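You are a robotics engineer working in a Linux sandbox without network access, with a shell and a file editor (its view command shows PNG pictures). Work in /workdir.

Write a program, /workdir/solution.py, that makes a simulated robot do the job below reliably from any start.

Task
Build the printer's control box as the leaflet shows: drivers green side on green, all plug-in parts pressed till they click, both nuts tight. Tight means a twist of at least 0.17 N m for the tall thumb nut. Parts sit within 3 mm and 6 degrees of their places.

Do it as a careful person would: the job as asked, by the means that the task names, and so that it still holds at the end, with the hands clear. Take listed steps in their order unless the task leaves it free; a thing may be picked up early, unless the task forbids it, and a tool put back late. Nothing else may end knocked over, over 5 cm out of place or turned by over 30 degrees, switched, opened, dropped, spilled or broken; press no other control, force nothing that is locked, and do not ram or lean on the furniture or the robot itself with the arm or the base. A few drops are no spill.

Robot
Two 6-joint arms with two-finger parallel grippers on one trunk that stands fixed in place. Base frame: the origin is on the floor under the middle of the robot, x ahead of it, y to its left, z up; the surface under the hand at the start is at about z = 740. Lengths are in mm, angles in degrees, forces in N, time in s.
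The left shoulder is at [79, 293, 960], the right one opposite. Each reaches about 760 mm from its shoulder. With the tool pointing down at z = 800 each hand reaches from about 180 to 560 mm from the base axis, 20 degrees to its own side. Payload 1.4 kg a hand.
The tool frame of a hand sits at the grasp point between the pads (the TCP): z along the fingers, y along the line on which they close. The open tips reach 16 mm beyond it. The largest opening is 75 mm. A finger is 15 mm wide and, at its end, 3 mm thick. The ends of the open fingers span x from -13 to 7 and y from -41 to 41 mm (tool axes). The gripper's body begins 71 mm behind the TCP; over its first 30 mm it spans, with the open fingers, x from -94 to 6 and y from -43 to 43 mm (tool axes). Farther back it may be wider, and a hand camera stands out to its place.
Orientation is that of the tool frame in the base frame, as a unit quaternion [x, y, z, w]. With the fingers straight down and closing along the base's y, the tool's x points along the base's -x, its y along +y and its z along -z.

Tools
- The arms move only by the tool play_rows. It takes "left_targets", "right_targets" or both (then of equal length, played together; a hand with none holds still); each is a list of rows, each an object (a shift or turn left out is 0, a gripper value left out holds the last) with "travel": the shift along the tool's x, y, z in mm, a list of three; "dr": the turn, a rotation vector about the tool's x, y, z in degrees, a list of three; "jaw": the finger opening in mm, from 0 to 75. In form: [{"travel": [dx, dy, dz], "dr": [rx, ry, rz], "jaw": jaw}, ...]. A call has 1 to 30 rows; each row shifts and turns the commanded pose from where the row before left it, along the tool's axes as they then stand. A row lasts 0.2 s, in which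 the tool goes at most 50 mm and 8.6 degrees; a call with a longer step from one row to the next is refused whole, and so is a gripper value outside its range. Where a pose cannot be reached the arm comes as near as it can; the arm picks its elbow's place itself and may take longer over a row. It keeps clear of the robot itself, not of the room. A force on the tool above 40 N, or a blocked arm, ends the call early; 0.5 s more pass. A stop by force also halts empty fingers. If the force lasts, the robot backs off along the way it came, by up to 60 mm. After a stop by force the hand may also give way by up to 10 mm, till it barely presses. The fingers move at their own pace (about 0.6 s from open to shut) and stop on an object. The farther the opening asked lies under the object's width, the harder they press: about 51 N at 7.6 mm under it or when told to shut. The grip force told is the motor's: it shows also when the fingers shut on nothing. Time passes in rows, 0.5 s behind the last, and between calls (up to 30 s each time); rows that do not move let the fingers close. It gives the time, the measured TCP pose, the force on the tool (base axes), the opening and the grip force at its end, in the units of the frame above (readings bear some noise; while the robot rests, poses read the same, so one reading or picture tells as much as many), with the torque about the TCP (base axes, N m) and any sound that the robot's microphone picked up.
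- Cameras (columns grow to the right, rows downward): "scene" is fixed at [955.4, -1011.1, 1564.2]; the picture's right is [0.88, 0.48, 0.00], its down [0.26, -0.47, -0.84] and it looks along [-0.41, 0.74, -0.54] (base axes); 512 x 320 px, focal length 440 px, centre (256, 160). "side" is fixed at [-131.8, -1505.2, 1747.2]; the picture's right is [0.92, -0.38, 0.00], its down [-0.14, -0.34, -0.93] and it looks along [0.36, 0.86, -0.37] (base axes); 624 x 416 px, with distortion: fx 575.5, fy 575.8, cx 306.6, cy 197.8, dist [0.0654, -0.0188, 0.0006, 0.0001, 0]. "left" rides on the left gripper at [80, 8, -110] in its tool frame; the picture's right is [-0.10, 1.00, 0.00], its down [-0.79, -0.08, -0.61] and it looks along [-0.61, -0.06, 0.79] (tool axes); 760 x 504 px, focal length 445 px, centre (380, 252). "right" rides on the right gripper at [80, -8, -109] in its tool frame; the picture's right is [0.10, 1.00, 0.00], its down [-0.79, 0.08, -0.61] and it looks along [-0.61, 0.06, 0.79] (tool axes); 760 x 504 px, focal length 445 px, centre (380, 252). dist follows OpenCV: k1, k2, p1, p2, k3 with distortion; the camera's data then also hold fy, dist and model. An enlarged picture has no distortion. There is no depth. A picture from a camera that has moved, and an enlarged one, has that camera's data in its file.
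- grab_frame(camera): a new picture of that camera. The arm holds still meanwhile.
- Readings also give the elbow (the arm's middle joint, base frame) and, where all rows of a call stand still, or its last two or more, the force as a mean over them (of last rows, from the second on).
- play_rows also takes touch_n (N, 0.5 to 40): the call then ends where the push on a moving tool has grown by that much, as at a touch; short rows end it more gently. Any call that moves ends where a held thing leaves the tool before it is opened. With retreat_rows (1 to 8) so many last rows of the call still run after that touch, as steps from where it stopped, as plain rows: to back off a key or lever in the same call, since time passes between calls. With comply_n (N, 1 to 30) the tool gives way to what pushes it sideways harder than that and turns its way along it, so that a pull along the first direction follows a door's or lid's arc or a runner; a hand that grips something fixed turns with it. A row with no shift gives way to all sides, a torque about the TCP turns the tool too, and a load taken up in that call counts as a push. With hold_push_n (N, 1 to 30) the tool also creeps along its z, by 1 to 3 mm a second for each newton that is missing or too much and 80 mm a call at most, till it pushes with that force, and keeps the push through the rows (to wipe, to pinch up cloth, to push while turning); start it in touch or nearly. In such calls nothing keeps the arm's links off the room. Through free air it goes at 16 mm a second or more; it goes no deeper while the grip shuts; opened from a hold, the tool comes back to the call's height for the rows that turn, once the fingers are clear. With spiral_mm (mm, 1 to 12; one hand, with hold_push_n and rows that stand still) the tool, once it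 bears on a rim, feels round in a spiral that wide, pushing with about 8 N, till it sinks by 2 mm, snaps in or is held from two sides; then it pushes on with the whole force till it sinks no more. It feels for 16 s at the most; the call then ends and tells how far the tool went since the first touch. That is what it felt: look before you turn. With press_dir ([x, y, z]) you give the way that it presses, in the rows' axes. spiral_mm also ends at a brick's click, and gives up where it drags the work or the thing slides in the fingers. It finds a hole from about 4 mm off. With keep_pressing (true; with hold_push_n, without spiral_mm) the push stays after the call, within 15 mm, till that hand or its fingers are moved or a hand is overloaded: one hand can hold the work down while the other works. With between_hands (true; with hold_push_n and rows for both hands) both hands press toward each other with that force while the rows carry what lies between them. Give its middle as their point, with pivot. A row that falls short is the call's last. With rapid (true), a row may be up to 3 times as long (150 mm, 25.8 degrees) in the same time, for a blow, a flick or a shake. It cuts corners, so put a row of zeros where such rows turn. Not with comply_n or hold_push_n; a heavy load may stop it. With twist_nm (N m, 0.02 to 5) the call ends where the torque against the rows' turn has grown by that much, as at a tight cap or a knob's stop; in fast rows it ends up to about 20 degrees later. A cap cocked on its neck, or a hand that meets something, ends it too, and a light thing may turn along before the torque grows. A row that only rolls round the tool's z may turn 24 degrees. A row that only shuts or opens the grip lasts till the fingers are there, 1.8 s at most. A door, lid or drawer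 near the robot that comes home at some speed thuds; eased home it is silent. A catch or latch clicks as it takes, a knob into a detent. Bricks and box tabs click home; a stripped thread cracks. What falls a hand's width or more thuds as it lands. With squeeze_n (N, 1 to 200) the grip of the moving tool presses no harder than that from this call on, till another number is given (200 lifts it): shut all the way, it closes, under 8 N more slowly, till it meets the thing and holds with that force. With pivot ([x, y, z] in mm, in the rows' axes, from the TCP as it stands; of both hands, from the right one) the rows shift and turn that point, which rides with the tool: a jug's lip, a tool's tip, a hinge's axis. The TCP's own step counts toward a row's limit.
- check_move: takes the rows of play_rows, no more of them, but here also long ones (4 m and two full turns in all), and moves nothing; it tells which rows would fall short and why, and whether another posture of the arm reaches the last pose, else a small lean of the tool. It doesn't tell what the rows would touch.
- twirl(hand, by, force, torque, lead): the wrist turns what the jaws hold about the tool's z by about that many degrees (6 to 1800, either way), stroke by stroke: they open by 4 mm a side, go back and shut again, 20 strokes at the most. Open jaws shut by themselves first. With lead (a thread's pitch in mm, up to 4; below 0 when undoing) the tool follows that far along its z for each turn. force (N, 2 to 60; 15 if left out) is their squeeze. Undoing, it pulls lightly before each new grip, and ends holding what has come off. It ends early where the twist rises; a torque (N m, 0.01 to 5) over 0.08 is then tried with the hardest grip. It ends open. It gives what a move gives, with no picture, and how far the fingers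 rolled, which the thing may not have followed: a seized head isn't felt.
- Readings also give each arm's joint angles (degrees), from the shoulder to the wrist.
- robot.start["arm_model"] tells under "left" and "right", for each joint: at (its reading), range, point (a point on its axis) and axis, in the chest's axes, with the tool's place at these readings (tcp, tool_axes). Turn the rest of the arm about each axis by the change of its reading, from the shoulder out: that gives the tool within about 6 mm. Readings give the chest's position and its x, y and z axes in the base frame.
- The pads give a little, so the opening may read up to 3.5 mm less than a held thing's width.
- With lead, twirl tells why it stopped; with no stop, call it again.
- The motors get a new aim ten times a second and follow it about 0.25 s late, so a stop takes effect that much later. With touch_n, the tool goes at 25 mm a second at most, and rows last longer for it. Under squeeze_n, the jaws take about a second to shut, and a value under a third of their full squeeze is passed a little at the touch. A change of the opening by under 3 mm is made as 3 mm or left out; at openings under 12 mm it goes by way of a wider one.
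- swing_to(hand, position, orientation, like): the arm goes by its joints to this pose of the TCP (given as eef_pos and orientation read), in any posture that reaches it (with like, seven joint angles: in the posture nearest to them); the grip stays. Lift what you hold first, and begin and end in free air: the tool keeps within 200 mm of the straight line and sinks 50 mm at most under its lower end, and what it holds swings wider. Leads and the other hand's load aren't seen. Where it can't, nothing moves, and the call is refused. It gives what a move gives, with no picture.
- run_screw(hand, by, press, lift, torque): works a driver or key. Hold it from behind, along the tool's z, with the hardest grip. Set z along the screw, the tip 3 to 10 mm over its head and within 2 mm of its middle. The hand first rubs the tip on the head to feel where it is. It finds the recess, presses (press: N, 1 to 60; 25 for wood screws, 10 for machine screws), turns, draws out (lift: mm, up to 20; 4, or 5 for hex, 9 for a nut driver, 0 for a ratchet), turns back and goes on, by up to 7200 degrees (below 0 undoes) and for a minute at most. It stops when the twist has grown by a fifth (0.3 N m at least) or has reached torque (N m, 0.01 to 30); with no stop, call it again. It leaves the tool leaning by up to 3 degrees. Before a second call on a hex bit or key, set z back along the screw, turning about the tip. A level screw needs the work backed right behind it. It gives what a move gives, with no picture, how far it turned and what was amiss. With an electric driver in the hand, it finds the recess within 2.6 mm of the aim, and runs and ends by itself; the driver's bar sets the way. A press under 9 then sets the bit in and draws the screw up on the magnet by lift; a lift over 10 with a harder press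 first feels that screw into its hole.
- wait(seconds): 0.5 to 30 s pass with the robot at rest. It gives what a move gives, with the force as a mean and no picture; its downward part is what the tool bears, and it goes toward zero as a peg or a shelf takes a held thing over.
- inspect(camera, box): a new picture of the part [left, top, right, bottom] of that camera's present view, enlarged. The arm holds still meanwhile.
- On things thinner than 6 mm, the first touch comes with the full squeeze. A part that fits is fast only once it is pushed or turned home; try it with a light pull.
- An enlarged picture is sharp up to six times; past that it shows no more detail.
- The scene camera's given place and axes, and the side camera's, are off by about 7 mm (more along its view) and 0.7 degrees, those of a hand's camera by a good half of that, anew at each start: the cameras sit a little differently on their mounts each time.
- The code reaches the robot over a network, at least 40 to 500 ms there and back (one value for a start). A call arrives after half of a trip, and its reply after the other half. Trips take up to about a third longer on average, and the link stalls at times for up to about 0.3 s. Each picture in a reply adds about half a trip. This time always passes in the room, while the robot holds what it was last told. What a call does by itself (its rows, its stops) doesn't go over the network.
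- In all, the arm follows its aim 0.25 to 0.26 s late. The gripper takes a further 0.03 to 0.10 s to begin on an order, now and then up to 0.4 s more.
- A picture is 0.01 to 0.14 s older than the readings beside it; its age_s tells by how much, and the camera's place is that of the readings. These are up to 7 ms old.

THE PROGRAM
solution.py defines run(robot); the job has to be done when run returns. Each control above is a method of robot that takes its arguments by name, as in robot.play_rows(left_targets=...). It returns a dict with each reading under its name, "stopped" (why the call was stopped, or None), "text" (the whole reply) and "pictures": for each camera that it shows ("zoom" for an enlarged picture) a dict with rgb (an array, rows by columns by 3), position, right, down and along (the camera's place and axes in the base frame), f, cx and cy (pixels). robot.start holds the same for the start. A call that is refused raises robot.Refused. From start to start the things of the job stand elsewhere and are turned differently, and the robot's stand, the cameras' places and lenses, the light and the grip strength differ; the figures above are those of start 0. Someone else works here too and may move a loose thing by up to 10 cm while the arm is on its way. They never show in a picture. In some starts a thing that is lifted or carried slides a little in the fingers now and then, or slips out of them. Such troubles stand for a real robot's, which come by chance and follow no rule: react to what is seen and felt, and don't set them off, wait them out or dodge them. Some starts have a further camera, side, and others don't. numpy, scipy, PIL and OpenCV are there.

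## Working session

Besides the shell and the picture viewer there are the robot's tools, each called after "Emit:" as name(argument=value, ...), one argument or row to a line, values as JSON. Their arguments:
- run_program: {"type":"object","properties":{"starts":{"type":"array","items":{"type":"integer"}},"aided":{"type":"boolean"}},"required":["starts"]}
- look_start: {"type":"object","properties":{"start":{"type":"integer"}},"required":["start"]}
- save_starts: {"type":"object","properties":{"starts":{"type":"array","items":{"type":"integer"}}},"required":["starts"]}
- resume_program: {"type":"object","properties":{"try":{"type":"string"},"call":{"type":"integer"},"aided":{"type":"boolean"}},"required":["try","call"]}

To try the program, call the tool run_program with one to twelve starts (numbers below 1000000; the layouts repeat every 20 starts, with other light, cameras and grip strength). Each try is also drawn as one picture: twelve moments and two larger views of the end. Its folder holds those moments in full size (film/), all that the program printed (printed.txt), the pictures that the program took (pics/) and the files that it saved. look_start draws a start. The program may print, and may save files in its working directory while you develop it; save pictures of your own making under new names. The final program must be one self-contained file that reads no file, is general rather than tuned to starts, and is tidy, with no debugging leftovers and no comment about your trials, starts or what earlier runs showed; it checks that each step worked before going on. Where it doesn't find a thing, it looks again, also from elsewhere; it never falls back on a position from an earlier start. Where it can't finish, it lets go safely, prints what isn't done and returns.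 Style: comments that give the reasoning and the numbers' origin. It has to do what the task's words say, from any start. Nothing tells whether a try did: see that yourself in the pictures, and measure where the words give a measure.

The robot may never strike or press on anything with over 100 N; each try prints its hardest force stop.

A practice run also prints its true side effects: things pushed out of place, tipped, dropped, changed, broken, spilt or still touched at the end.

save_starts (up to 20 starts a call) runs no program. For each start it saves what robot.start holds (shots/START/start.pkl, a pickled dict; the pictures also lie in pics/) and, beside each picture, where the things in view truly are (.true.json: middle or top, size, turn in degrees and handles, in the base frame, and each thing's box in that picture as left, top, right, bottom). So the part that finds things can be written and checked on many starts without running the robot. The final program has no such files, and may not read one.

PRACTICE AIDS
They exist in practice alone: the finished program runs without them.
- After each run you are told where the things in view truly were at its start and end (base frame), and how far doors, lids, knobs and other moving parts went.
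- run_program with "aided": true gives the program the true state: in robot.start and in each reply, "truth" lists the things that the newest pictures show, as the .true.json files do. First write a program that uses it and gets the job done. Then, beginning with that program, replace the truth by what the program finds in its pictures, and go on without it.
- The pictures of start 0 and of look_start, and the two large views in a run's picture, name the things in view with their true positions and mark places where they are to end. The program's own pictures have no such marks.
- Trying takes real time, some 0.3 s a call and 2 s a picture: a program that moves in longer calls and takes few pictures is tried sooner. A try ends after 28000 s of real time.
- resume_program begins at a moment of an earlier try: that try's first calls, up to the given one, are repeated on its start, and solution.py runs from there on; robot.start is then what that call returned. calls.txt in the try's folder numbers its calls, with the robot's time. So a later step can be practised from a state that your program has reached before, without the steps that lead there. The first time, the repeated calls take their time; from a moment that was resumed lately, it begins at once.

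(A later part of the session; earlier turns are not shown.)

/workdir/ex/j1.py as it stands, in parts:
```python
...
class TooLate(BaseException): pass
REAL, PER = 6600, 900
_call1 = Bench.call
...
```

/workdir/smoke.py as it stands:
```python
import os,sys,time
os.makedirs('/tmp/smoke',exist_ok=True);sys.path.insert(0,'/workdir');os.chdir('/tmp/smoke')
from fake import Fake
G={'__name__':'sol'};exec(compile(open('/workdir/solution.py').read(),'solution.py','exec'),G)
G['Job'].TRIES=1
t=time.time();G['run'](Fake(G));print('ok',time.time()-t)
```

```bash
cd /workdir && cat src/10_geometry.py src/20_arm.py
```

```text
import contextlib
import functools
import itertools

import cv2
import numpy as np
from numpy.linalg import inv, norm
from scipy.optimize import least_squares
from scipy.spatial import ConvexHull
from scipy.spatial.transform import Rotation


# ---------------------------------------------------------------------------
# Poses: 4 x 4 matrices, millimetres and degrees
# ---------------------------------------------------------------------------

X, Y, Z = np.eye(3)


def unit(v):
    return np.asarray(v, float) / max(norm(v), 1e-9)


def turn(vector):
    """Rotation matrix of a rotation vector."""
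    return cv2.Rodrigues(np.radians(np.asarray(vector, float)))[0]


def turn_of(R):
    """Rotation vector of a rotation matrix or pose."""
    return Rotation.from_matrix(R[:3, :3]).as_rotvec(degrees=True)


def pose(R=None, at=(0, 0, 0)):
    T = np.eye(4)
    if R is not None:
        T[:3, :3] = R[:3, :3]
    T[:3, 3] = at
    return T


def shift(at):
    return pose(None, at)


def spin(vector):
    return pose(turn(vector))


def carry(T, points):
    return np.asarray(points, float) @ T[:3, :3].T + T[:3, 3]


def stack(turns, places):
    poses = np.tile(np.eye(4), (len(turns), 1, 1))
    poses[:, :3, :3], poses[:, :3, 3] = turns, places
    return poses


def carry_each(poses, points):
    return points @ np.swapaxes(poses[..., :3, :3], -1, -2) + poses[..., None, :3, 3]


def angle(a, b):
    return np.degrees(np.arccos(np.clip(unit(a) @ unit(b), -1, 1)))


def align(a, b):
    """The smallest rotation that takes direction a to direction b."""
    return turn(unit(np.cross(a, b)) * angle(a, b))


def heading(v):
    return np.degrees(np.arctan2(v[1], v[0]))


def blend(A, B, share):
    """The pose that lies this share of the way from A to B."""
    return pose(A[:3, :3] @ turn(share * turn_of(inv(A) @ B)),
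                A[:3, 3] + share * (B[:3, 3] - A[:3, 3]))


def gap(A, B):
    """Distance and angle between two poses."""
    return norm(A[:3, 3] - B[:3, 3]), norm(turn_of(inv(A) @ B))


# ---------------------------------------------------------------------------
# Kinematics
# ---------------------------------------------------------------------------

TABLE = 740
DOWN = np.diag([-1.0, 1.0, -1.0])
# The arms stand on a plate. This is its upper front edge (x, z), with the margin that check_move shows.
PLATE = 160, 885
# Between them rises a mast; the hands and wrists keep this far from the base's axis.
MAST = 150


class Arm:
    """One arm, with the lengths and ranges of robot.start["arm_model"]; side is 1 (left) or -1.

    The readings miss the true pose by some degrees. That is taken as an offset in each joint
    and a shift of the arm's foot, which calibrate() finds from pictures.
    """

    SHOULDER, UPPER, FORE, KINK, WRIST = 20, 264, 245, 60, 74
    TOOL = np.array([44, 0, 166.3])
    # The elbow stays 20 degrees (8 mm) short of straight and the fifth joint 15 short of its ends,
    # since the tool is hard to steer there. The first joint keeps the arm ahead of the mast.
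    LOW = np.array([-85, -88, 34, -88, 17, -118])
    HIGH = np.array([78, 118, 175, 88, 163, 118])
    # The outermost points of the gripper's body, camera and wrist.
    HULL = np.array([[x, side * y, z] for side in (1, -1) for x, y, z in (
        (-94, 43, -65), (6, 43, -71), (98, 23, -100), (-74, 30, -190), (-14, 30, -190))])

    def __init__(self, side):
        self.side, self.foot = side, np.array([60, 300 * side, 960.0])
        self.offsets, self.foot_shift = np.zeros(6), np.zeros(3)

    def forward(self, q):
        """The pose that is read at these joint angles."""
        R, at = np.eye(3), self.foot
        for vector, link in ((-self.side * q[0] * Z, self.SHOULDER * X), (q[1] * Y, self.UPPER * Z),
                             ((q[2] - 90) * Y, self.FORE * X + self.KINK * Z), (q[3] * Y, self.WRIST * X)):
            R = R @ turn(vector)
            at = at + R @ link
        R = R @ turn(self.side * (q[4] - 90) * Z) @ turn(-self.side * q[5] * X) @ turn(90 * Y)
        return pose(R, at + R @ self.TOOL)

    def inverse(self, T):
        """Joint angles for a read pose, or a stack of them; beyond reach the elbow comes out straight."""
        wrist = T[..., :3, 3] - T[..., :3, :3] @ self.TOOL - self.foot
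        swing = np.arctan2(wrist[..., 1], wrist[..., 0])
        out = np.stack([np.cos(swing), np.sin(swing), 0 * swing], -1)
        y, z = (((v * out).sum(-1), (v * np.cross(Z, out)).sum(-1), v[..., 2])
                for v in (T[..., :3, 1], T[..., :3, 2]))
        yaw = np.arcsin(np.clip(z[1], -1, 1))
        pitch = (np.arctan2(-z[2], z[0]) + np.pi / 2) % (2 * np.pi) - np.pi / 2
        cos, sin = np.cos(pitch), np.sin(pitch)
        roll = np.arctan2(sin * y[0] + cos * y[2], np.cos(yaw) * y[1] - np.sin(yaw) * (cos * y[0] - sin * y[2]))
        far = (wrist * out).sum(-1) - self.SHOULDER - self.WRIST * cos
        high = wrist[..., 2] + self.WRIST * sin
        a, b, c = self.UPPER, np.hypot(self.FORE, self.KINK), np.hypot(far, high)
        lean = np.arctan2(far, high) - np.arccos(np.clip((a * a + c * c - b * b) / (2 * a * c), -1, 1))
        bend = np.arccos(np.clip((c * c - a * a - b * b) / (2 * a * b), -1, 1)) + np.arctan2(self.KINK, self.FORE)
        return np.degrees(np.stack([-self.side * swing, lean, bend, pitch - lean - bend + np.pi / 2,
                                    np.pi / 2 + self.side * yaw, -self.side * roll], -1))

    def true_pose(self, q):
        return shift(self.foot_shift) @ self.forward(q + self.offsets)

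    def joints(self, T):
        """The joint readings at which the tool truly has pose T."""
        return self.inverse(shift(-self.foot_shift) @ T) - self.offsets

    def nearest(self, T):
        return np.clip(self.joints(T), self.LOW - [0, 0, 2, 0, 6, 0], self.HIGH + [0, 0, 0, 0, 6, 0])

    def placed(self, q, at):
        """The pose with the TCP at this point, and the tool standing to the arm's plane as at these joints."""
        T = self.true_pose(q)
        old, new = (turn(self.side * q[0] * Z) @ (point - self.foot) for point in (T[:3, 3], at))
        swing = heading(new) - np.degrees(np.arcsin(np.clip(old[1] / norm(new[:2]), -1, 1)))
        return pose(turn(swing * Z) @ T[:3, :3], at)

    def room(self, T):
        """How many degrees the tightest joint has left at this true pose; below 0 it is out of reach.
        A degree is worth about 3 mm, and so the room before the plate and the mast counts too."""
        q, hull = self.joints(T), carry_each(T, self.HULL)
        stand = np.minimum((hull[..., ::2] - PLATE).max(-1), norm(hull[..., :2], axis=-1) - MAST).min(-1)
        return np.minimum(np.minimum(q - self.LOW, self.HIGH - q).min(-1), 6 + stand / 3)


def calibrate(sightings):
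    """Fit both arms' errors to sightings (arm, joints, pose in the tool's frame) of one resting thing.

    Returns how far (mm) each sighting then lies from the others.
    """
    arms = list(dict.fromkeys(arm for arm, _, _ in sightings))
    arm, q, seen = sightings[0]
    start = arm.true_pose(q) @ seen

    def misses(x):
        thing, rows, doubts = start @ shift(x[:3]) @ spin(x[3:6]), [], []
        for arm, values in zip(arms, x[6:].reshape(-1, 9)):
            arm.offsets, arm.foot_shift = values[:6], values[6:]
            # The light wrist joints err most, and with the tool down the TCP is read within some mm.
            plain = pose(DOWN, arm.foot + [350, -100 * arm.side, -160])
            doubts += [arm.offsets / [1, 1, 1, 4, 4, 4], (arm.true_pose(arm.inverse(plain)) - plain)[:3, 3] / 4]
        for arm, q, seen in sightings:
            off = inv(thing) @ arm.true_pose(q) @ seen
            rows.append(np.r_[off[:3, 3] / 1.2, turn_of(off) / 0.4])
        return np.concatenate(rows + doubts)

    x = least_squares(misses, np.zeros(6 + 9 * len(arms))).x
    x = least_squares(misses, x, loss='cauchy', f_scale=2).x
    return 1.2 * norm(misses(x)[:6 * len(sightings)].reshape(-1, 6)[:, :3], axis=1)
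```

```bash
cd /workdir && sed -i 's/REAL, PER = 6600, 900/REAL, PER = 9500, 900/' ex/j1.py && ./mk.sh ex/j1.py && export OMP_NUM_THREADS=1 && (timeout 550 python smoke.py > /tmp/smoke.txt 2>&1 &) ; cat src/50_parts.py src/60_hand.py
```

```text
# ---------------------------------------------------------------------------
# The gripper and the parts. Sizes that the task doesn't give are measured in enlarged pictures.
# ---------------------------------------------------------------------------

TIP = 16
# A finger's cross sections: z, least x, and the inner and outer y beyond half the opening.
SECTIONS = [(TIP, -4.8, -0.2, 1.9), (14.8, -6.3, -0.2, 2.4), (7, -13.1, 0, 3.8), (-10, -28, 0.5, 6.8),
            (-34.5, -51, 2.4, 17.2), (-58, -94, 5.6, 27.4), (-71, -94, 5.6, 27.4)]


def finger_solids(opening, play=0):
    """Both fingers in the tool's frame; with play, all that they sweep in opening by that much a side."""
    rings = [[[x, opening / 2 + y, z] for x in (least, 5.8 if z == TIP else 6.84 + z / 97) for y in (inner, outer + play)]
             for z, least, inner, outer in SECTIONS]
    return [(BLACK, np.vstack(rings[a:b]) * [1, side, 1])
            for side in (1, -1) for a, b in ((0, 3), (2, 4), (3, 5), (4, 7))]


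@functools.lru_cache(None)
def fingers(opening):
    """The fingers and their rail, as the cameras see them."""
    return Shape(finger_solids(opening) + [box(BLACK, (-94, 16), 150, (-100, -64))], step=2)


@functools.lru_cache(None)
def gripper(opening, play=0):
    """Fingers, body, wrist and camera, for clearances. Its skin is a cloud of points, each with the
    slack that it needs: an error of aim grows with the distance from the fingertips."""
    solids = finger_solids(opening, play) + [box(BLACK, (-94, 6), 86, (-170, -71)),
                                             box(BLACK, (6, 64), 30, (-135, -100)),
                                             box(BLACK, (62, 98), 46, (-128, -92))]
    shape = Shape(solids, step=50)
    skin = [(a + b) / 2 for _, corners in solids for a, b in itertools.combinations_with_replacement(corners, 2)]
    skin = np.array(skin)
    away = norm(skin - TIP * Z, axis=1) - opening / 2
    keep = np.unique((skin / (1.5 + 0.15 * away[:, None])).round() * 1000 + (away[:, None] // 12), axis=0,
                     return_index=True)[1]
    shape.skin, shape.slack = skin[keep], 0.08 * np.maximum(away[keep] - 10, 0)
    return shape


class Grasp:
    """The tool's pose in a part's frame, the part's width there, and how far the fingertips overlap it."""

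    def __init__(self, T, width, depth=4, cost=0):
        self.T, self.width, self.depth, self.cost = T, width, depth, cost

    def likeness(self, other):
        """From 0 to 1: how far the fingers come to the same spots, and from the same side."""
        near = norm(carry(self.T, 12 * Z) - carry(other.T, 12 * Z)) < 4
        return (abs(self.T[:3, 1] @ other.T[:3, 1]) > 0.8) * (0.7 * near + 0.3 * (gap(self.T, other.T)[1] < 35))


class Kind:
    """What is known of one kind of part. In its own frame it stands as it does when built in.

    colours, area  tell its spot in a picture (mm2).
    grips          are (closing axis, width, point between the pads, how far the tips pass it, cost).
    foot, entry    a corner of what has to find its holes, and how high the part rests if that misses.
    twins, mimics  are turns that change nothing, and turns that change little.
    handed         it would go in either way round, but only one is right.
    bulk           is a coarse shape for clearances.
    lean           is how far (degrees) the tool may lean in setting the part in its place.
    phases         are the turns about its axis in which a lobed, otherwise round part may show.
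    least          is the edge quality that a true fit has at the least; more edges, more chance hits.
    """

    def __init__(self, name, solids, colours, area, grips, foot=(0, 0, 0), entry=0, twins=(), mimics=(),
                 handed=False, bulk=None, lean=33, phases=(0,), least=0.25, **drawing):
        self.name, self.colours, self.area, self.grips = name, colours, area, grips
        self.feet, self.entry = np.array([[x, y, 1] for x in (-1, 1) for y in (-1, 1)]) * foot, entry
        self.twins, self.mimics, self.handed = [np.eye(4), *twins], mimics, handed
        self.lean, self.least = lean, least
        self.looks = [Shape([(colour, carry(spin(degrees * Z), corners)) for colour, corners in solids], **drawing)
                      for degrees in phases]
        self.shape = self.looks[0]
        self.bulk = Shape(bulk or solids, step=3)
        self.templates = Templates(self.shape)
        self.small = bool(self.shape.radius < LARGE)

    def accepts(self, found):
        return found.quality > self.least and found.agreement > 0.48 and found.count > 20

    def overlap(self, T, width, within):
        """How far the fingertips, with the tool at T, have passed what the part has at both pads,
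        which are that wide apart. It is 0 if a pad has nothing within so many millimetres."""
        x, y, z = carry(inv(T), self.bulk.points).T
        pads = [(x < 7.5) & (x > z - 21.5) & (np.abs(side * y - width / 2) < within) for side in (1, -1)]
        return TIP - max(z[pad].min(initial=TIP) for pad in pads)

    def pinched(self, grasp):
        """The grasp as the shut pads leave it: they centre the part and line it up."""
        T = grasp.T @ shift(12 * Z)
        axis = max((*np.eye(3), *-np.eye(3)), key=lambda axis: axis @ T[:3, 1])
        point = next(point for _, width, point, _, _ in self.grips if width == grasp.width)
        T = pose(align(T[:3, 1], axis) @ T[:3, :3], T[:3, 3] + axis * ((point - T[:3, 3]) @ axis))
        return Grasp(T @ shift(-12 * Z), grasp.width, grasp.depth)

    def grasps(self):
        """Each grip from all sides, 15 degrees apart, where the fingers touch nothing else of the part."""
        found = []
        for (axis, width, point, depth, cost), side, degrees in itertools.product(self.grips, (1, -1), range(0, 360, 15)):
            along = turn(axis * degrees) @ np.roll(axis, 1)
            T = pose(np.c_[np.cross(side * axis, along), side * axis, along], point) @ shift([-1, 0, depth - TIP])
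            hand = gripper(width + 1)
            if min(self.bulk.clearance(carry(T, hand.skin + Z)).min(),
                   hand.clearance(carry(inv(T), self.bulk.points) - Z).min()) > 0:
                found.append(Grasp(T, width, depth, cost))
        return found


def flip(axis, height=0):
    """Half a turn about an axis through (0, 0, height)."""
    return shift(height * Z) @ spin(180 * axis) @ shift(-height * Z)


ROWS = ((-6.35, GREEN), (6.35, BLACK))
BAYS = (-42, -14, 14, 42)
HOLES = list(itertools.product((-59, 59), (-35, 35)))
STUDS = (-86, 86)

# The small parts have their origin where they meet their socket's top.
DRIVER = Kind(
    'motor driver',
    [box(PURPLE, 15.45, 20.3, (2.46, 4.08)), box(BLUE, 12.95, 13.87, (4.1, 6.1))]
    + [box(BLUE, around(2.99 * k, 1), 13.87, (6.1, 16.9)) for k in range(-2, 3)]
    + [box(colour, around(x, 2.75), 20.3, z) for x, colour in ROWS for z in ((0, 2.46), (4.08, 4.64))]
    + [box(GOLD, around(x, 0.73), around(2.54 * (k - 3.5), 0.73), (-6.05, 0)) for x, _ in ROWS for k in range(8)],
    (BLUE, PURPLE), (40, 2000),
    [(X, 12.95, (0, 0, 12), 4, 0), (Y, 13.87, (0, 0, 12), 4, 0), (X, 15.45, (0, 0, 0), 4.5, 0), (Y, 20.3, (0, 0, 0), 4.5, 0)],
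    foot=(6.35, 8.9, -6.05), entry=6.05, mimics=[flip(Z)], handed=True,
    bulk=[box(BLUE, 12.95, 13.87, (4.1, 16.9)), box(PURPLE, 15.45, 20.3, (0, 4.6)), box(GOLD, 13.4, 18.5, (-6.05, 0))])

TERMINAL = Kind(
    'terminal block',
    [box(ORANGE, 21.8, 11.1, (0, 14.05), 0.65),
     (ORANGE, np.vstack([box(0, 20.35, 7.1, (-6.55, 0))[1], box(0, 19.3, 6.05, (-7.55, 0))[1][::2]]))]
    + [box(GREY, around(5.08 * (k - 1.5), 3.44), around(y, 0.2), around(5.53, 5.2)) for k in range(4) for y in (-5.55, 5.55)]
    + [rod(GREY, 5.08 * (k - 1.5), 0, (3.4, 13.95), (3.4, 14.15), sides=12) for k in range(4)],
    (ORANGE,), (60, 1200),
    [(X, 21.8, (0, 0, 9.5), 4, 0), (Y, 11.1, (0, 0, 9.5), 4, 0), (X, 21.8, (0, 0, 0), 4, 0), (Y, 11.1, (0, 0, 0), 4, 1)],
    foot=(9.7, 3, -7.55), entry=7.55, twins=[flip(Z)], mimics=[flip(X, 3.25)],
    bulk=[box(ORANGE, 21.8, 11.1, (0, 14.05)), box(ORANGE, 20.35, 7.1, (-7.55, 0))])

FUSE = Kind(
    'fuse',
    [box(RED, 19, 5, (0, 12.4), 0.4)] + [box(GREY, around(x, 5.3), 0.7, (-6.55, 0)) for x in (-4.68, 4.68)],
    (RED,), (25, 700),
    # Held by its faces it shows edge-on to the camera, which then can't tell how it leans.
    [(X, 19, (0, 0, 8), 3, 0), (X, 19, (0, 0, 1), 3, 0), (Y, 5, (0, 0, 8.5), 3.5, 14), (Y, 5, (0, 0, 1), 3, 15),
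     (Z, 18.95, (0, 0, 2.9), 3, 24)],
    foot=(7.3, 0, -6.55), entry=6.55, twins=[flip(Z)], mimics=[flip(X, 6.2)],
    bulk=[box(RED, 19, 5, (0, 12.4)), box(GREY, 14.7, 0.7, (-6.55, 0))], least=0.22, sheen=[(GREY, GREEN)])

# The knob has ten lobes; every other one of them together make a convex solid.
KNOB = np.array([turn((lobe + a) * Z) @ [11.5 + 0.5 * np.cos(np.radians(10 * a)) - bevel, 0, z]
                 for lobe in range(0, 360, 72) for a in (-9, -4, 4, 9) for bevel, z in ((0.5, 31), (0, 31.5), (0, 41), (1, 42))])
NUT = Kind(
    'thumb nut',
    [rod(GOLD, 0, 0, (13, 0), (14, 0.5), (14, 32), sides=24), (GREY, KNOB), (GREY, KNOB @ turn(36 * Z)),
     rod(BLACK, 0, 0, (7, -0.1), (7, 42.1))],
    (GOLD,), (60, 1000),
    [(axis, width, (0, 0, z), depth, 0) for axis in (X, Y) for width, z, depth in ((14, 7, 5), (14, 21, 5), (24, 36, 6))],
    entry=9, twins=[spin(degrees * Z) for degrees in range(30, 360, 30)], mimics=[spin(12 * Z), spin(24 * Z)],
    bulk=[rod(GOLD, 0, 0, (14, 0), (14, 31), sides=12), rod(GREY, 0, 0, (24, 31), (24, 42), sides=12)],
    phases=(0, -12, 12), sheen=[(GOLD, OLIVE)])

# The card has its origin on top of its board. A thin plate on each socket draws the socket's mouth.
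SOCKETS = ([(colour, bay + x, 22, 4.2, 22, 2.5, 20.5) for bay in BAYS for x, colour in ROWS]
           + [(ORANGE, -38, -22, 24.2, 11.2, 22.2, 9.2), (BLACK, 38, -20, 21.3, 7.9, 16.7, 3.2)])
SOCKET_TOP = 8.5
CARD = Kind(
    'card',
    [box(GREEN, 128, 80, (-1.6, 0))]
    + [box(colour, around(x, w), around(y, d), (0, SOCKET_TOP - 0.06)) for colour, x, y, w, d, _, _ in SOCKETS]
    + [box(colour, around(x, w), around(y, d), (8.3, SOCKET_TOP)) for colour, x, y, _, _, w, d in SOCKETS]
    + [rod(GREY, bay, 22, (6.1, 4.9), (6.1, 5.2)) for bay in BAYS]
    + [box(BLACK, around(3.14 * k, 1.24), around(-12, 19.7), (0, 15.9)) for k in range(-3, 4)]
    + [rod(GREY, x, y, (4.4, -0.1), (4.4, 0.06), sides=12) for x, y in HOLES],
    (GREEN,), (2500, 20000),
    [(X, 20.1, (0, -12, 9), 4, 0), (Y, 19.7, (0, -12, 9), 4, 3)],
    foot=(59, 35, -1.6), entry=6,
    bulk=[box(GREEN, 128, 80, (-1.6, 0)), box(BLACK, 101, around(22, 22), (0, SOCKET_TOP)),
          box(BLACK, 20.1, around(-12, 19.7), (0, 15.9))]
    + [box(colour, around(x, w), around(y, d), (0, SOCKET_TOP)) for colour, x, y, w, d, _, _ in SOCKETS[-2:]],
    lean=48, least=0.3, step=1.5, sheen=[(GREEN, GLARE)])

HOOD = Kind(
    'hood',
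    [box(TEAL, 144, 96, (0, 34), 0.6), box(BLACK, 40, 40, (32, 46), 1.4), rod(GREY, 0, 0, (11.6, 45.9), (11.6, 46.1))]
    + [box(BLACK, around(side * x, 2), 60, (33.9, 34.1)) for side in (-1, 1) for x in range(34, 59, 6)]
    + [rod(TEAL, x, 0, (22, 0), (22, 6), sides=24) for x in STUDS],
    (TEAL,), (4000, 40000),
    [(axis, 40, (0, 0, z), 3, cost + more) for axis, cost in ((X, 0), (Y, 3)) for z, more in ((39, 0), (41.5, 1))],
    foot=(86, 0, 0), entry=15, twins=[flip(Z)],
    bulk=[box(TEAL, 144, 96, (0, 34)), box(BLACK, 40, 40, (34, 45.5)), box(TEAL, 194, 22, (0, 6))],
    lean=48, least=0.36, step=2, upright=True, sheen=[(TEAL, GLARE)])

# The case has its origin on the table, and is known by its yellow bar.
RIM = 14
CASE = Kind(
    'case',
    [box(GREY, 144, 96, (2, 6)), box(GOLD, 60, (-57, -48), (2, 12), 0.4)]
    + [box(GREY, 144, (45 * s, 48 * s), (6, RIM)) for s in (-1, 1)]
    + [box(GREY, (69 * s, 72 * s), 90, (6, RIM)) for s in (-1, 1)]
    + [box(GREY, (72 * s, 98 * s), 24, (2, RIM)) for s in (-1, 1)]
    + [rod(UNKNOWN, x, 0, (6, RIM), (6, 28), (4, 29)) for x in STUDS]
    + [rod(GREY, x, y, (8, 6), (8, 12)) for x, y in HOLES]
    + [rod(GOLD, x, y, (3.15, 12), (3.15, 16.5), (1.5, 18), sides=12) for x, y in HOLES],
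    (GOLD,), (200, 1500),
    [(Y, 24, (x, 0, 9), 4, 0) for x in (-88, 88)],
    bulk=[box(BLACK, 144, (-57, 48), (0, RIM)), box(BLACK, 196, 24, (0, RIM))]
    + [box(GREY, around(x, 6), 6, (RIM, 29)) for x in STUDS],
    lean=48, least=0.38, step=1.5, upright=True)

# The leaflet's steps in their order: which part goes on which, and its seat there.
CARD_SEAT, HOOD_SEAT, NUT_SEATS = shift(13.6 * Z), shift(RIM * Z), [shift([x, 0, 6]) for x in STUDS]
STEPS = ([(CARD, CASE, CARD_SEAT)]
         + [(DRIVER, CARD, shift([bay, 22, SOCKET_TOP])) for bay in BAYS]
         + [(TERMINAL, CARD, shift([-38, -22, SOCKET_TOP])), (FUSE, CARD, shift([38, -20, SOCKET_TOP]))]
         + [(HOOD, CASE, HOOD_SEAT)]
         + [(NUT, HOOD, seat) for seat in NUT_SEATS])


# ---------------------------------------------------------------------------
# A hand: its motions and its camera
# ---------------------------------------------------------------------------

class Trouble(Exception):
    """A step has gone wrong; it may be tried again."""


class Part:
    """A thing that has been found, with its pose in the base frame and the grasps that failed on it."""

    def __init__(self, kind, T):
        self.kind, self.T = kind, T
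        self.failed, self.lost, self.votes = [], False, 0

    def vote(self, found, view, blockers):
        """Which way round a part is shows only in a few colours, so all its pictures get a say."""
        if self.kind.handed:
            self.votes += found.agreement - overlay(self.kind.shape, found.T @ flip(Z), view, blockers)[1]
            if self.votes < 0:
                self.votes, found.T = -self.votes, found.T @ flip(Z)

    @property
    def middle(self):
        return carry(self.T, self.kind.shape.middle)

    @property
    def corners(self):
        return carry(self.T, self.kind.bulk.corners)


class Bench:
    """The robot's latest readings, and what is known of the table."""

    def __init__(self, robot):
        self.robot, self.readings = robot, dict(robot.start)
        self.parts, self.built, self.heard = [], [], ''
        self.random = np.random.default_rng(0)
        self.hands = [Hand(self, 'left', 1), Hand(self, 'right', -1)]
        self.hands[0].other, self.hands[1].other = self.hands[1], self.hands[0]
        # Corners of the ground that is known to be free of tall things: at first that before the robot.
        self.ground = np.array([[100, -600], [100, 600], [480, 0]], float)

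    def call(self, control, **arguments):
        try:
            reply = getattr(self.robot, control)(**arguments)
        except self.robot.Refused as refusal:
            raise Trouble(f'{control} was refused: {refusal}')
        self.readings.update(reply)
        self.heard += ''.join(line for line in reply['text'].splitlines() if line.startswith('heard'))
        return reply

    def add(self, part):
        self.parts.append(part)
        self.ground = np.vstack([self.ground, part.corners[:, :2]])

    def build_in(self, part, T):
        part.T = T
        self.built.append(part)

    @property
    def top(self):
        """The box is told by its uppermost large part."""
        return [part for part in self.built if not part.kind.small][-1]

    def move(self, part, T):
        """Note a part's new pose; what has been built moves as one."""
        change = T @ inv(part.T)
        for other in self.built if part in self.built else [part]:
            other.T = change @ other.T

    def overstep(self, points):
        """How far points pass into the leaflet, which stands behind all parts and leans back by 20 degrees."""
        return (points[..., 0] - 0.36 * (points[..., 2] - TABLE)).max(-1) - self.ground[:, 0].max() - 20


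# The tool's attitudes from which the camera is tried: any heading, and leaning up to 40 degrees.
ATTITUDES = np.array([turn(yaw * Z) @ turn(pitch * Y) @ turn(lean * X) @ DOWN for yaw in range(0, 360, 20)
                      for pitch in (-40, -20, 0, 20, 40) for lean in (-20, 0, 20)])


class Hand:
    # The lowest point of hand and load travels this far above the table: over the parts and the bin's rim.
    TRAVEL = 95

    def __init__(self, bench, name, side):
        self.bench, self.name, self.arm = bench, name, Arm(side)
        self.load = self.hold = self.other = None
        self.rest = pose(DOWN, [250, 440 * side, 970])
        picture = bench.readings['pictures'][name]
        axes = Rotation.from_matrix(np.c_[picture['right'], picture['down'], picture['along']]).as_matrix()
        self.mount = inv(self.reading) @ pose(axes, picture['position'])
        self.white, self.f, self.size = white_of(picture['rgb']), picture['f'], np.array(picture['rgb'].shape[1::-1])

    def read(self, what):
        return self.bench.readings[f'{self.name}_{what}']

    @property
    def reading(self):
        return pose(Rotation.from_quat(self.read('orientation')).as_matrix(), self.read('eef_pos'))

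    @property
    def q(self):
        """The joints, from the pose: that is told more finely than they are."""
        return self.arm.inverse(self.reading)

    @property
    def T(self):
        return self.arm.true_pose(self.q)

    @property
    def downward(self):
        return (-self.T[2, :3]).tolist()

    @property
    def opening(self):
        return self.read('grip_width')

    @property
    def touching(self):
        """At rest in free air the force reads under 4 N."""
        return norm(self.read('contact_force')) > 6.5

    @property
    def extent(self):
        """The corners of the hand and its load, in the tool's frame."""
        corners = gripper(round(self.opening)).corners
        return np.vstack([corners, carry(inv(self.hold.T), self.load.kind.bulk.corners)]) if self.load else corners

    # --- Motion

    def act(self, control, **arguments):
        """One call to the robot, after which the load must still be between the fingers."""
        before = self.opening
        reply = self.bench.call(control, **arguments)
        if self.load:
            self.bench.move(self.load, self.T @ inv(self.hold.T))
            if self.opening < before - 1.5:
                raise Trouble(f'the {self.load.kind.name} slipped in the {self.name} hand')
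        return reply

    def play(self, rows, **options):
        return self.act('play_rows', **{f'{self.name}_targets': rows}, **options)

    def follow(self, path, pace=35, **options):
        """Move through true poses, at most pace mm a row. A still row at the end lets the soft arm come to rest.

        Tells whether a twist that was asked for has ended the move."""
        rows, here = [], self.reading
        for T in path:
            there = self.arm.forward(self.arm.nearest(T))
            distance, degrees = gap(here, there)
            n = int(max(distance / pace, degrees / 8)) + 1
            poses = [blend(here, there, i / n) for i in range(n + 1)]
            steps = [inv(a) @ b for a, b in zip(poses, poses[1:])]
            rows += [{'travel': step[:3, 3].tolist(), 'dr': turn_of(step).tolist()} for step in steps]
            here = there
        rows.append({})
        for first in range(0, len(rows), 30):
            stopped = self.play(rows[first:first + 30], **options)['stopped']
            if stopped and 'twist_nm' in options and 'torque' in stopped:
                return True
            if stopped:
                raise Trouble(f'the {self.name} hand was stopped: {stopped}')
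        return False

    def settle(self, T, within=0.6, tries=4, pace=20):
        """Go straight to T. The soft joints leave the tool some millimetres off, so ask again for the rest."""
        for _ in range(tries):
            distance, degrees = gap(self.T, T)
            if distance < within and degrees < 1.2 * within or self.touching:
                break
            self.follow([T], pace)

    def kept_out(self, T, extent):
        """T, raised to the travelling height or over the arms' plate, and drawn back from the leaflet as far as needed."""
        points = carry(T, extent)
        floor = np.interp(points[:, 0], (PLATE[0], PLATE[0] + 30), (PLATE[1] + 10, TABLE + self.TRAVEL))
        T = shift(max(0, (floor - points[:, 2]).max()) * Z) @ T
        return shift(-max(0, self.bench.overstep(carry(T, extent))) * X) @ T

    def travel(self, T):
        """Go anywhere: up, across and down. The TCP goes straight while the wrist turns joint by joint,
        which never runs into a joint's end. If the other hand is in the way, go round."""
        here, extent = self.T, self.extent
        own, other = gripper(round(self.opening)), gripper(round(self.other.opening))
        best = None
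        for via in ([], [T @ shift(-90 * Z)], [self.rest, T @ shift(-90 * Z)]):
            ends, path = [self.kept_out(P, extent) for P in (here, *via, T)], []
            for A, B in zip(ends, ends[1:]):
                a, b = self.arm.nearest(A), self.arm.nearest(B)
                for share in np.linspace(0, 1, int(max(np.abs(b - a).max() / 7, gap(A, B)[0] / 33)) + 2):
                    path.append(self.kept_out(self.arm.placed(a + share * (b - a), blend(A, B, share)[:3, 3]), extent))
            points = carry_each(inv(self.other.T) @ np.array(path), np.vstack([own.skin, extent]))
            clear = other.clearance(points.reshape(-1, 3)).min()
            if best is None or clear > best[0] + 5:
                best = clear, path
            if clear > 25:
                break
        self.follow(best[1] + [T])
        if max(gap(self.T, self.arm.true_pose(self.arm.nearest(T)))) > 25:
            raise Trouble(f'the {self.name} hand does not follow')

    def withdraw(self):
        """Make room for the other hand. A load stays low over the table, in case it slips out."""
        T = pose(DOWN, [380, 330 * self.arm.side, 880]) if self.load else self.rest
        if gap(self.T, T)[0] > 30:
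            self.travel(T)

    def set_jaws(self, opening):
        """Changes under 3 mm aren't made as asked, so they are left out."""
        if abs(opening - self.opening) >= 3:
            self.play([{'jaw': float(min(opening, 75))}])

    def shut(self, squeeze=200):
        self.play([{'jaw': 0}], squeeze_n=squeeze)

    # --- Camera

    @property
    def eye(self):
        return self.T @ self.mount

    def photo(self):
        return View(self.bench.call('grab_frame', camera=self.name)['pictures'][self.name], self.white)

    def zoom(self, points, margin):
        """An enlarged picture of these points (base frame), with a margin in mm."""
        points = carry(inv(self.eye), points)
        size, f = self.size, self.f
        pixels = points[:, :2] / np.maximum(points[:, 2:], 20) * f + size / 2
        low, high = (np.clip(a, 0, size) for a in (pixels.min(0), pixels.max(0)))
        half = size / 2 * np.clip(((high - low + 2 * margin * f / points[:, 2].mean()) / size).max(), 1 / 6, 1)
        middle = np.clip((low + high) / 2, half, size - half)
        reply = self.bench.call('inspect', camera=self.name, box=np.r_[middle - half, middle + half].tolist())
        return View(reply['pictures']['zoom'], self.white)

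    def blockers(self, part=None):
        """What may hide a part from this camera, as (shape, pose in the camera's frame)."""
        back = inv(self.eye)
        found = [(fingers(round(self.opening)), inv(self.mount))]
        if part and gap(self.other.T, part.T)[0] < 150:
            tool = part.T @ self.other.hold.T if part is self.other.load else self.other.T
            found.append((fingers(round(self.other.opening)), back @ tool))
        return found + [(other.kind.shape, back @ other.T) for other in self.bench.parts if part and other is not part
                        and norm(other.middle - part.middle) < other.kind.shape.radius + part.kind.shape.radius + 40]

    def locate(self, part, reach, doubt, views):
        """Fit a part near its last pose; reach (mm) and doubt (mm, degrees) say how far off that may be."""
        T, mm, degrees = inv(self.eye) @ part.T, np.full(3, doubt[0], float), np.full(3, doubt[1], float)
        if part in self.bench.built:
            # The box stays flat on the table; the little that shows past the hood says nothing against that.
            mm[2], degrees[:2] = (0.1, 0.05) if self.load and self.load.kind is HOOD else (mm[2] / 2, 1)
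        elif part is self.load and max(gap(part.kind.pinched(self.hold).T, self.hold.T)) < 3:
            # Between flat pads it can only slide along them and swing about the line on which they close.
            pinched = part.kind.pinched(self.hold).T
            T, across = inv(pinched @ self.mount), np.abs(pinched[:3, 1]) > 0.5
            mm[across], degrees[~across] = 0.3, 0.4
        if part.kind is NUT:
            degrees[2] = max(degrees[2], 5)
        return max((track(shape, T, views, self.blockers(part), reach, (mm, degrees)) for shape in part.kind.looks),
                   key=lambda found: found.score)

    def measure(self, part, reach, doubt, views=None):
        """Correct a part's pose from a picture. Tells whether the part shows there."""
        views = views or [self.zoom(part.corners, reach + 2)]
        return self.note(part, self.locate(part, reach, doubt, views), views[0], self.blockers(part))

    def note(self, part, found, view, blockers):
        if not part.kind.accepts(found):
            return False
        part.vote(found, view, blockers)
        if part.kind is NUT:
            # Its turn about its own axis is ours to choose: as it was or, lying, with a grip's axis level.
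            axes = (self.eye @ found.T)[:3, :3]
            lying = abs(axes[2, 2]) < 0.8 and part not in (self.load, self.other.load)
            found.T = found.T @ spin(heading((Z if lying else part.T[:3, 0]) @ axes) * Z)
        self.bench.move(part, self.eye @ found.T)
        if part is self.load:
            self.hold = Grasp(inv(self.mount @ found.T), self.hold.width, self.hold.depth)
        return True

    def viewpoints(self, target, distance, height=TRAVEL):
        """The safe poses in which the camera looks steeply at target, 15 degrees above its axis, over the fingers."""
        ray = self.mount[:3, :3] @ unit([0, -0.27, 1])
        turns = ATTITUDES[ATTITUDES[:, 2] @ ray < -0.68]
        poses = stack(turns, target - turns @ (self.mount[:3, 3] + distance * ray))
        points = carry_each(poses, self.extent)
        return poses[(self.arm.room(poses) > 6) & (points[..., 2].min(1) > TABLE + height) & (self.bench.overstep(points) < 0)]
```

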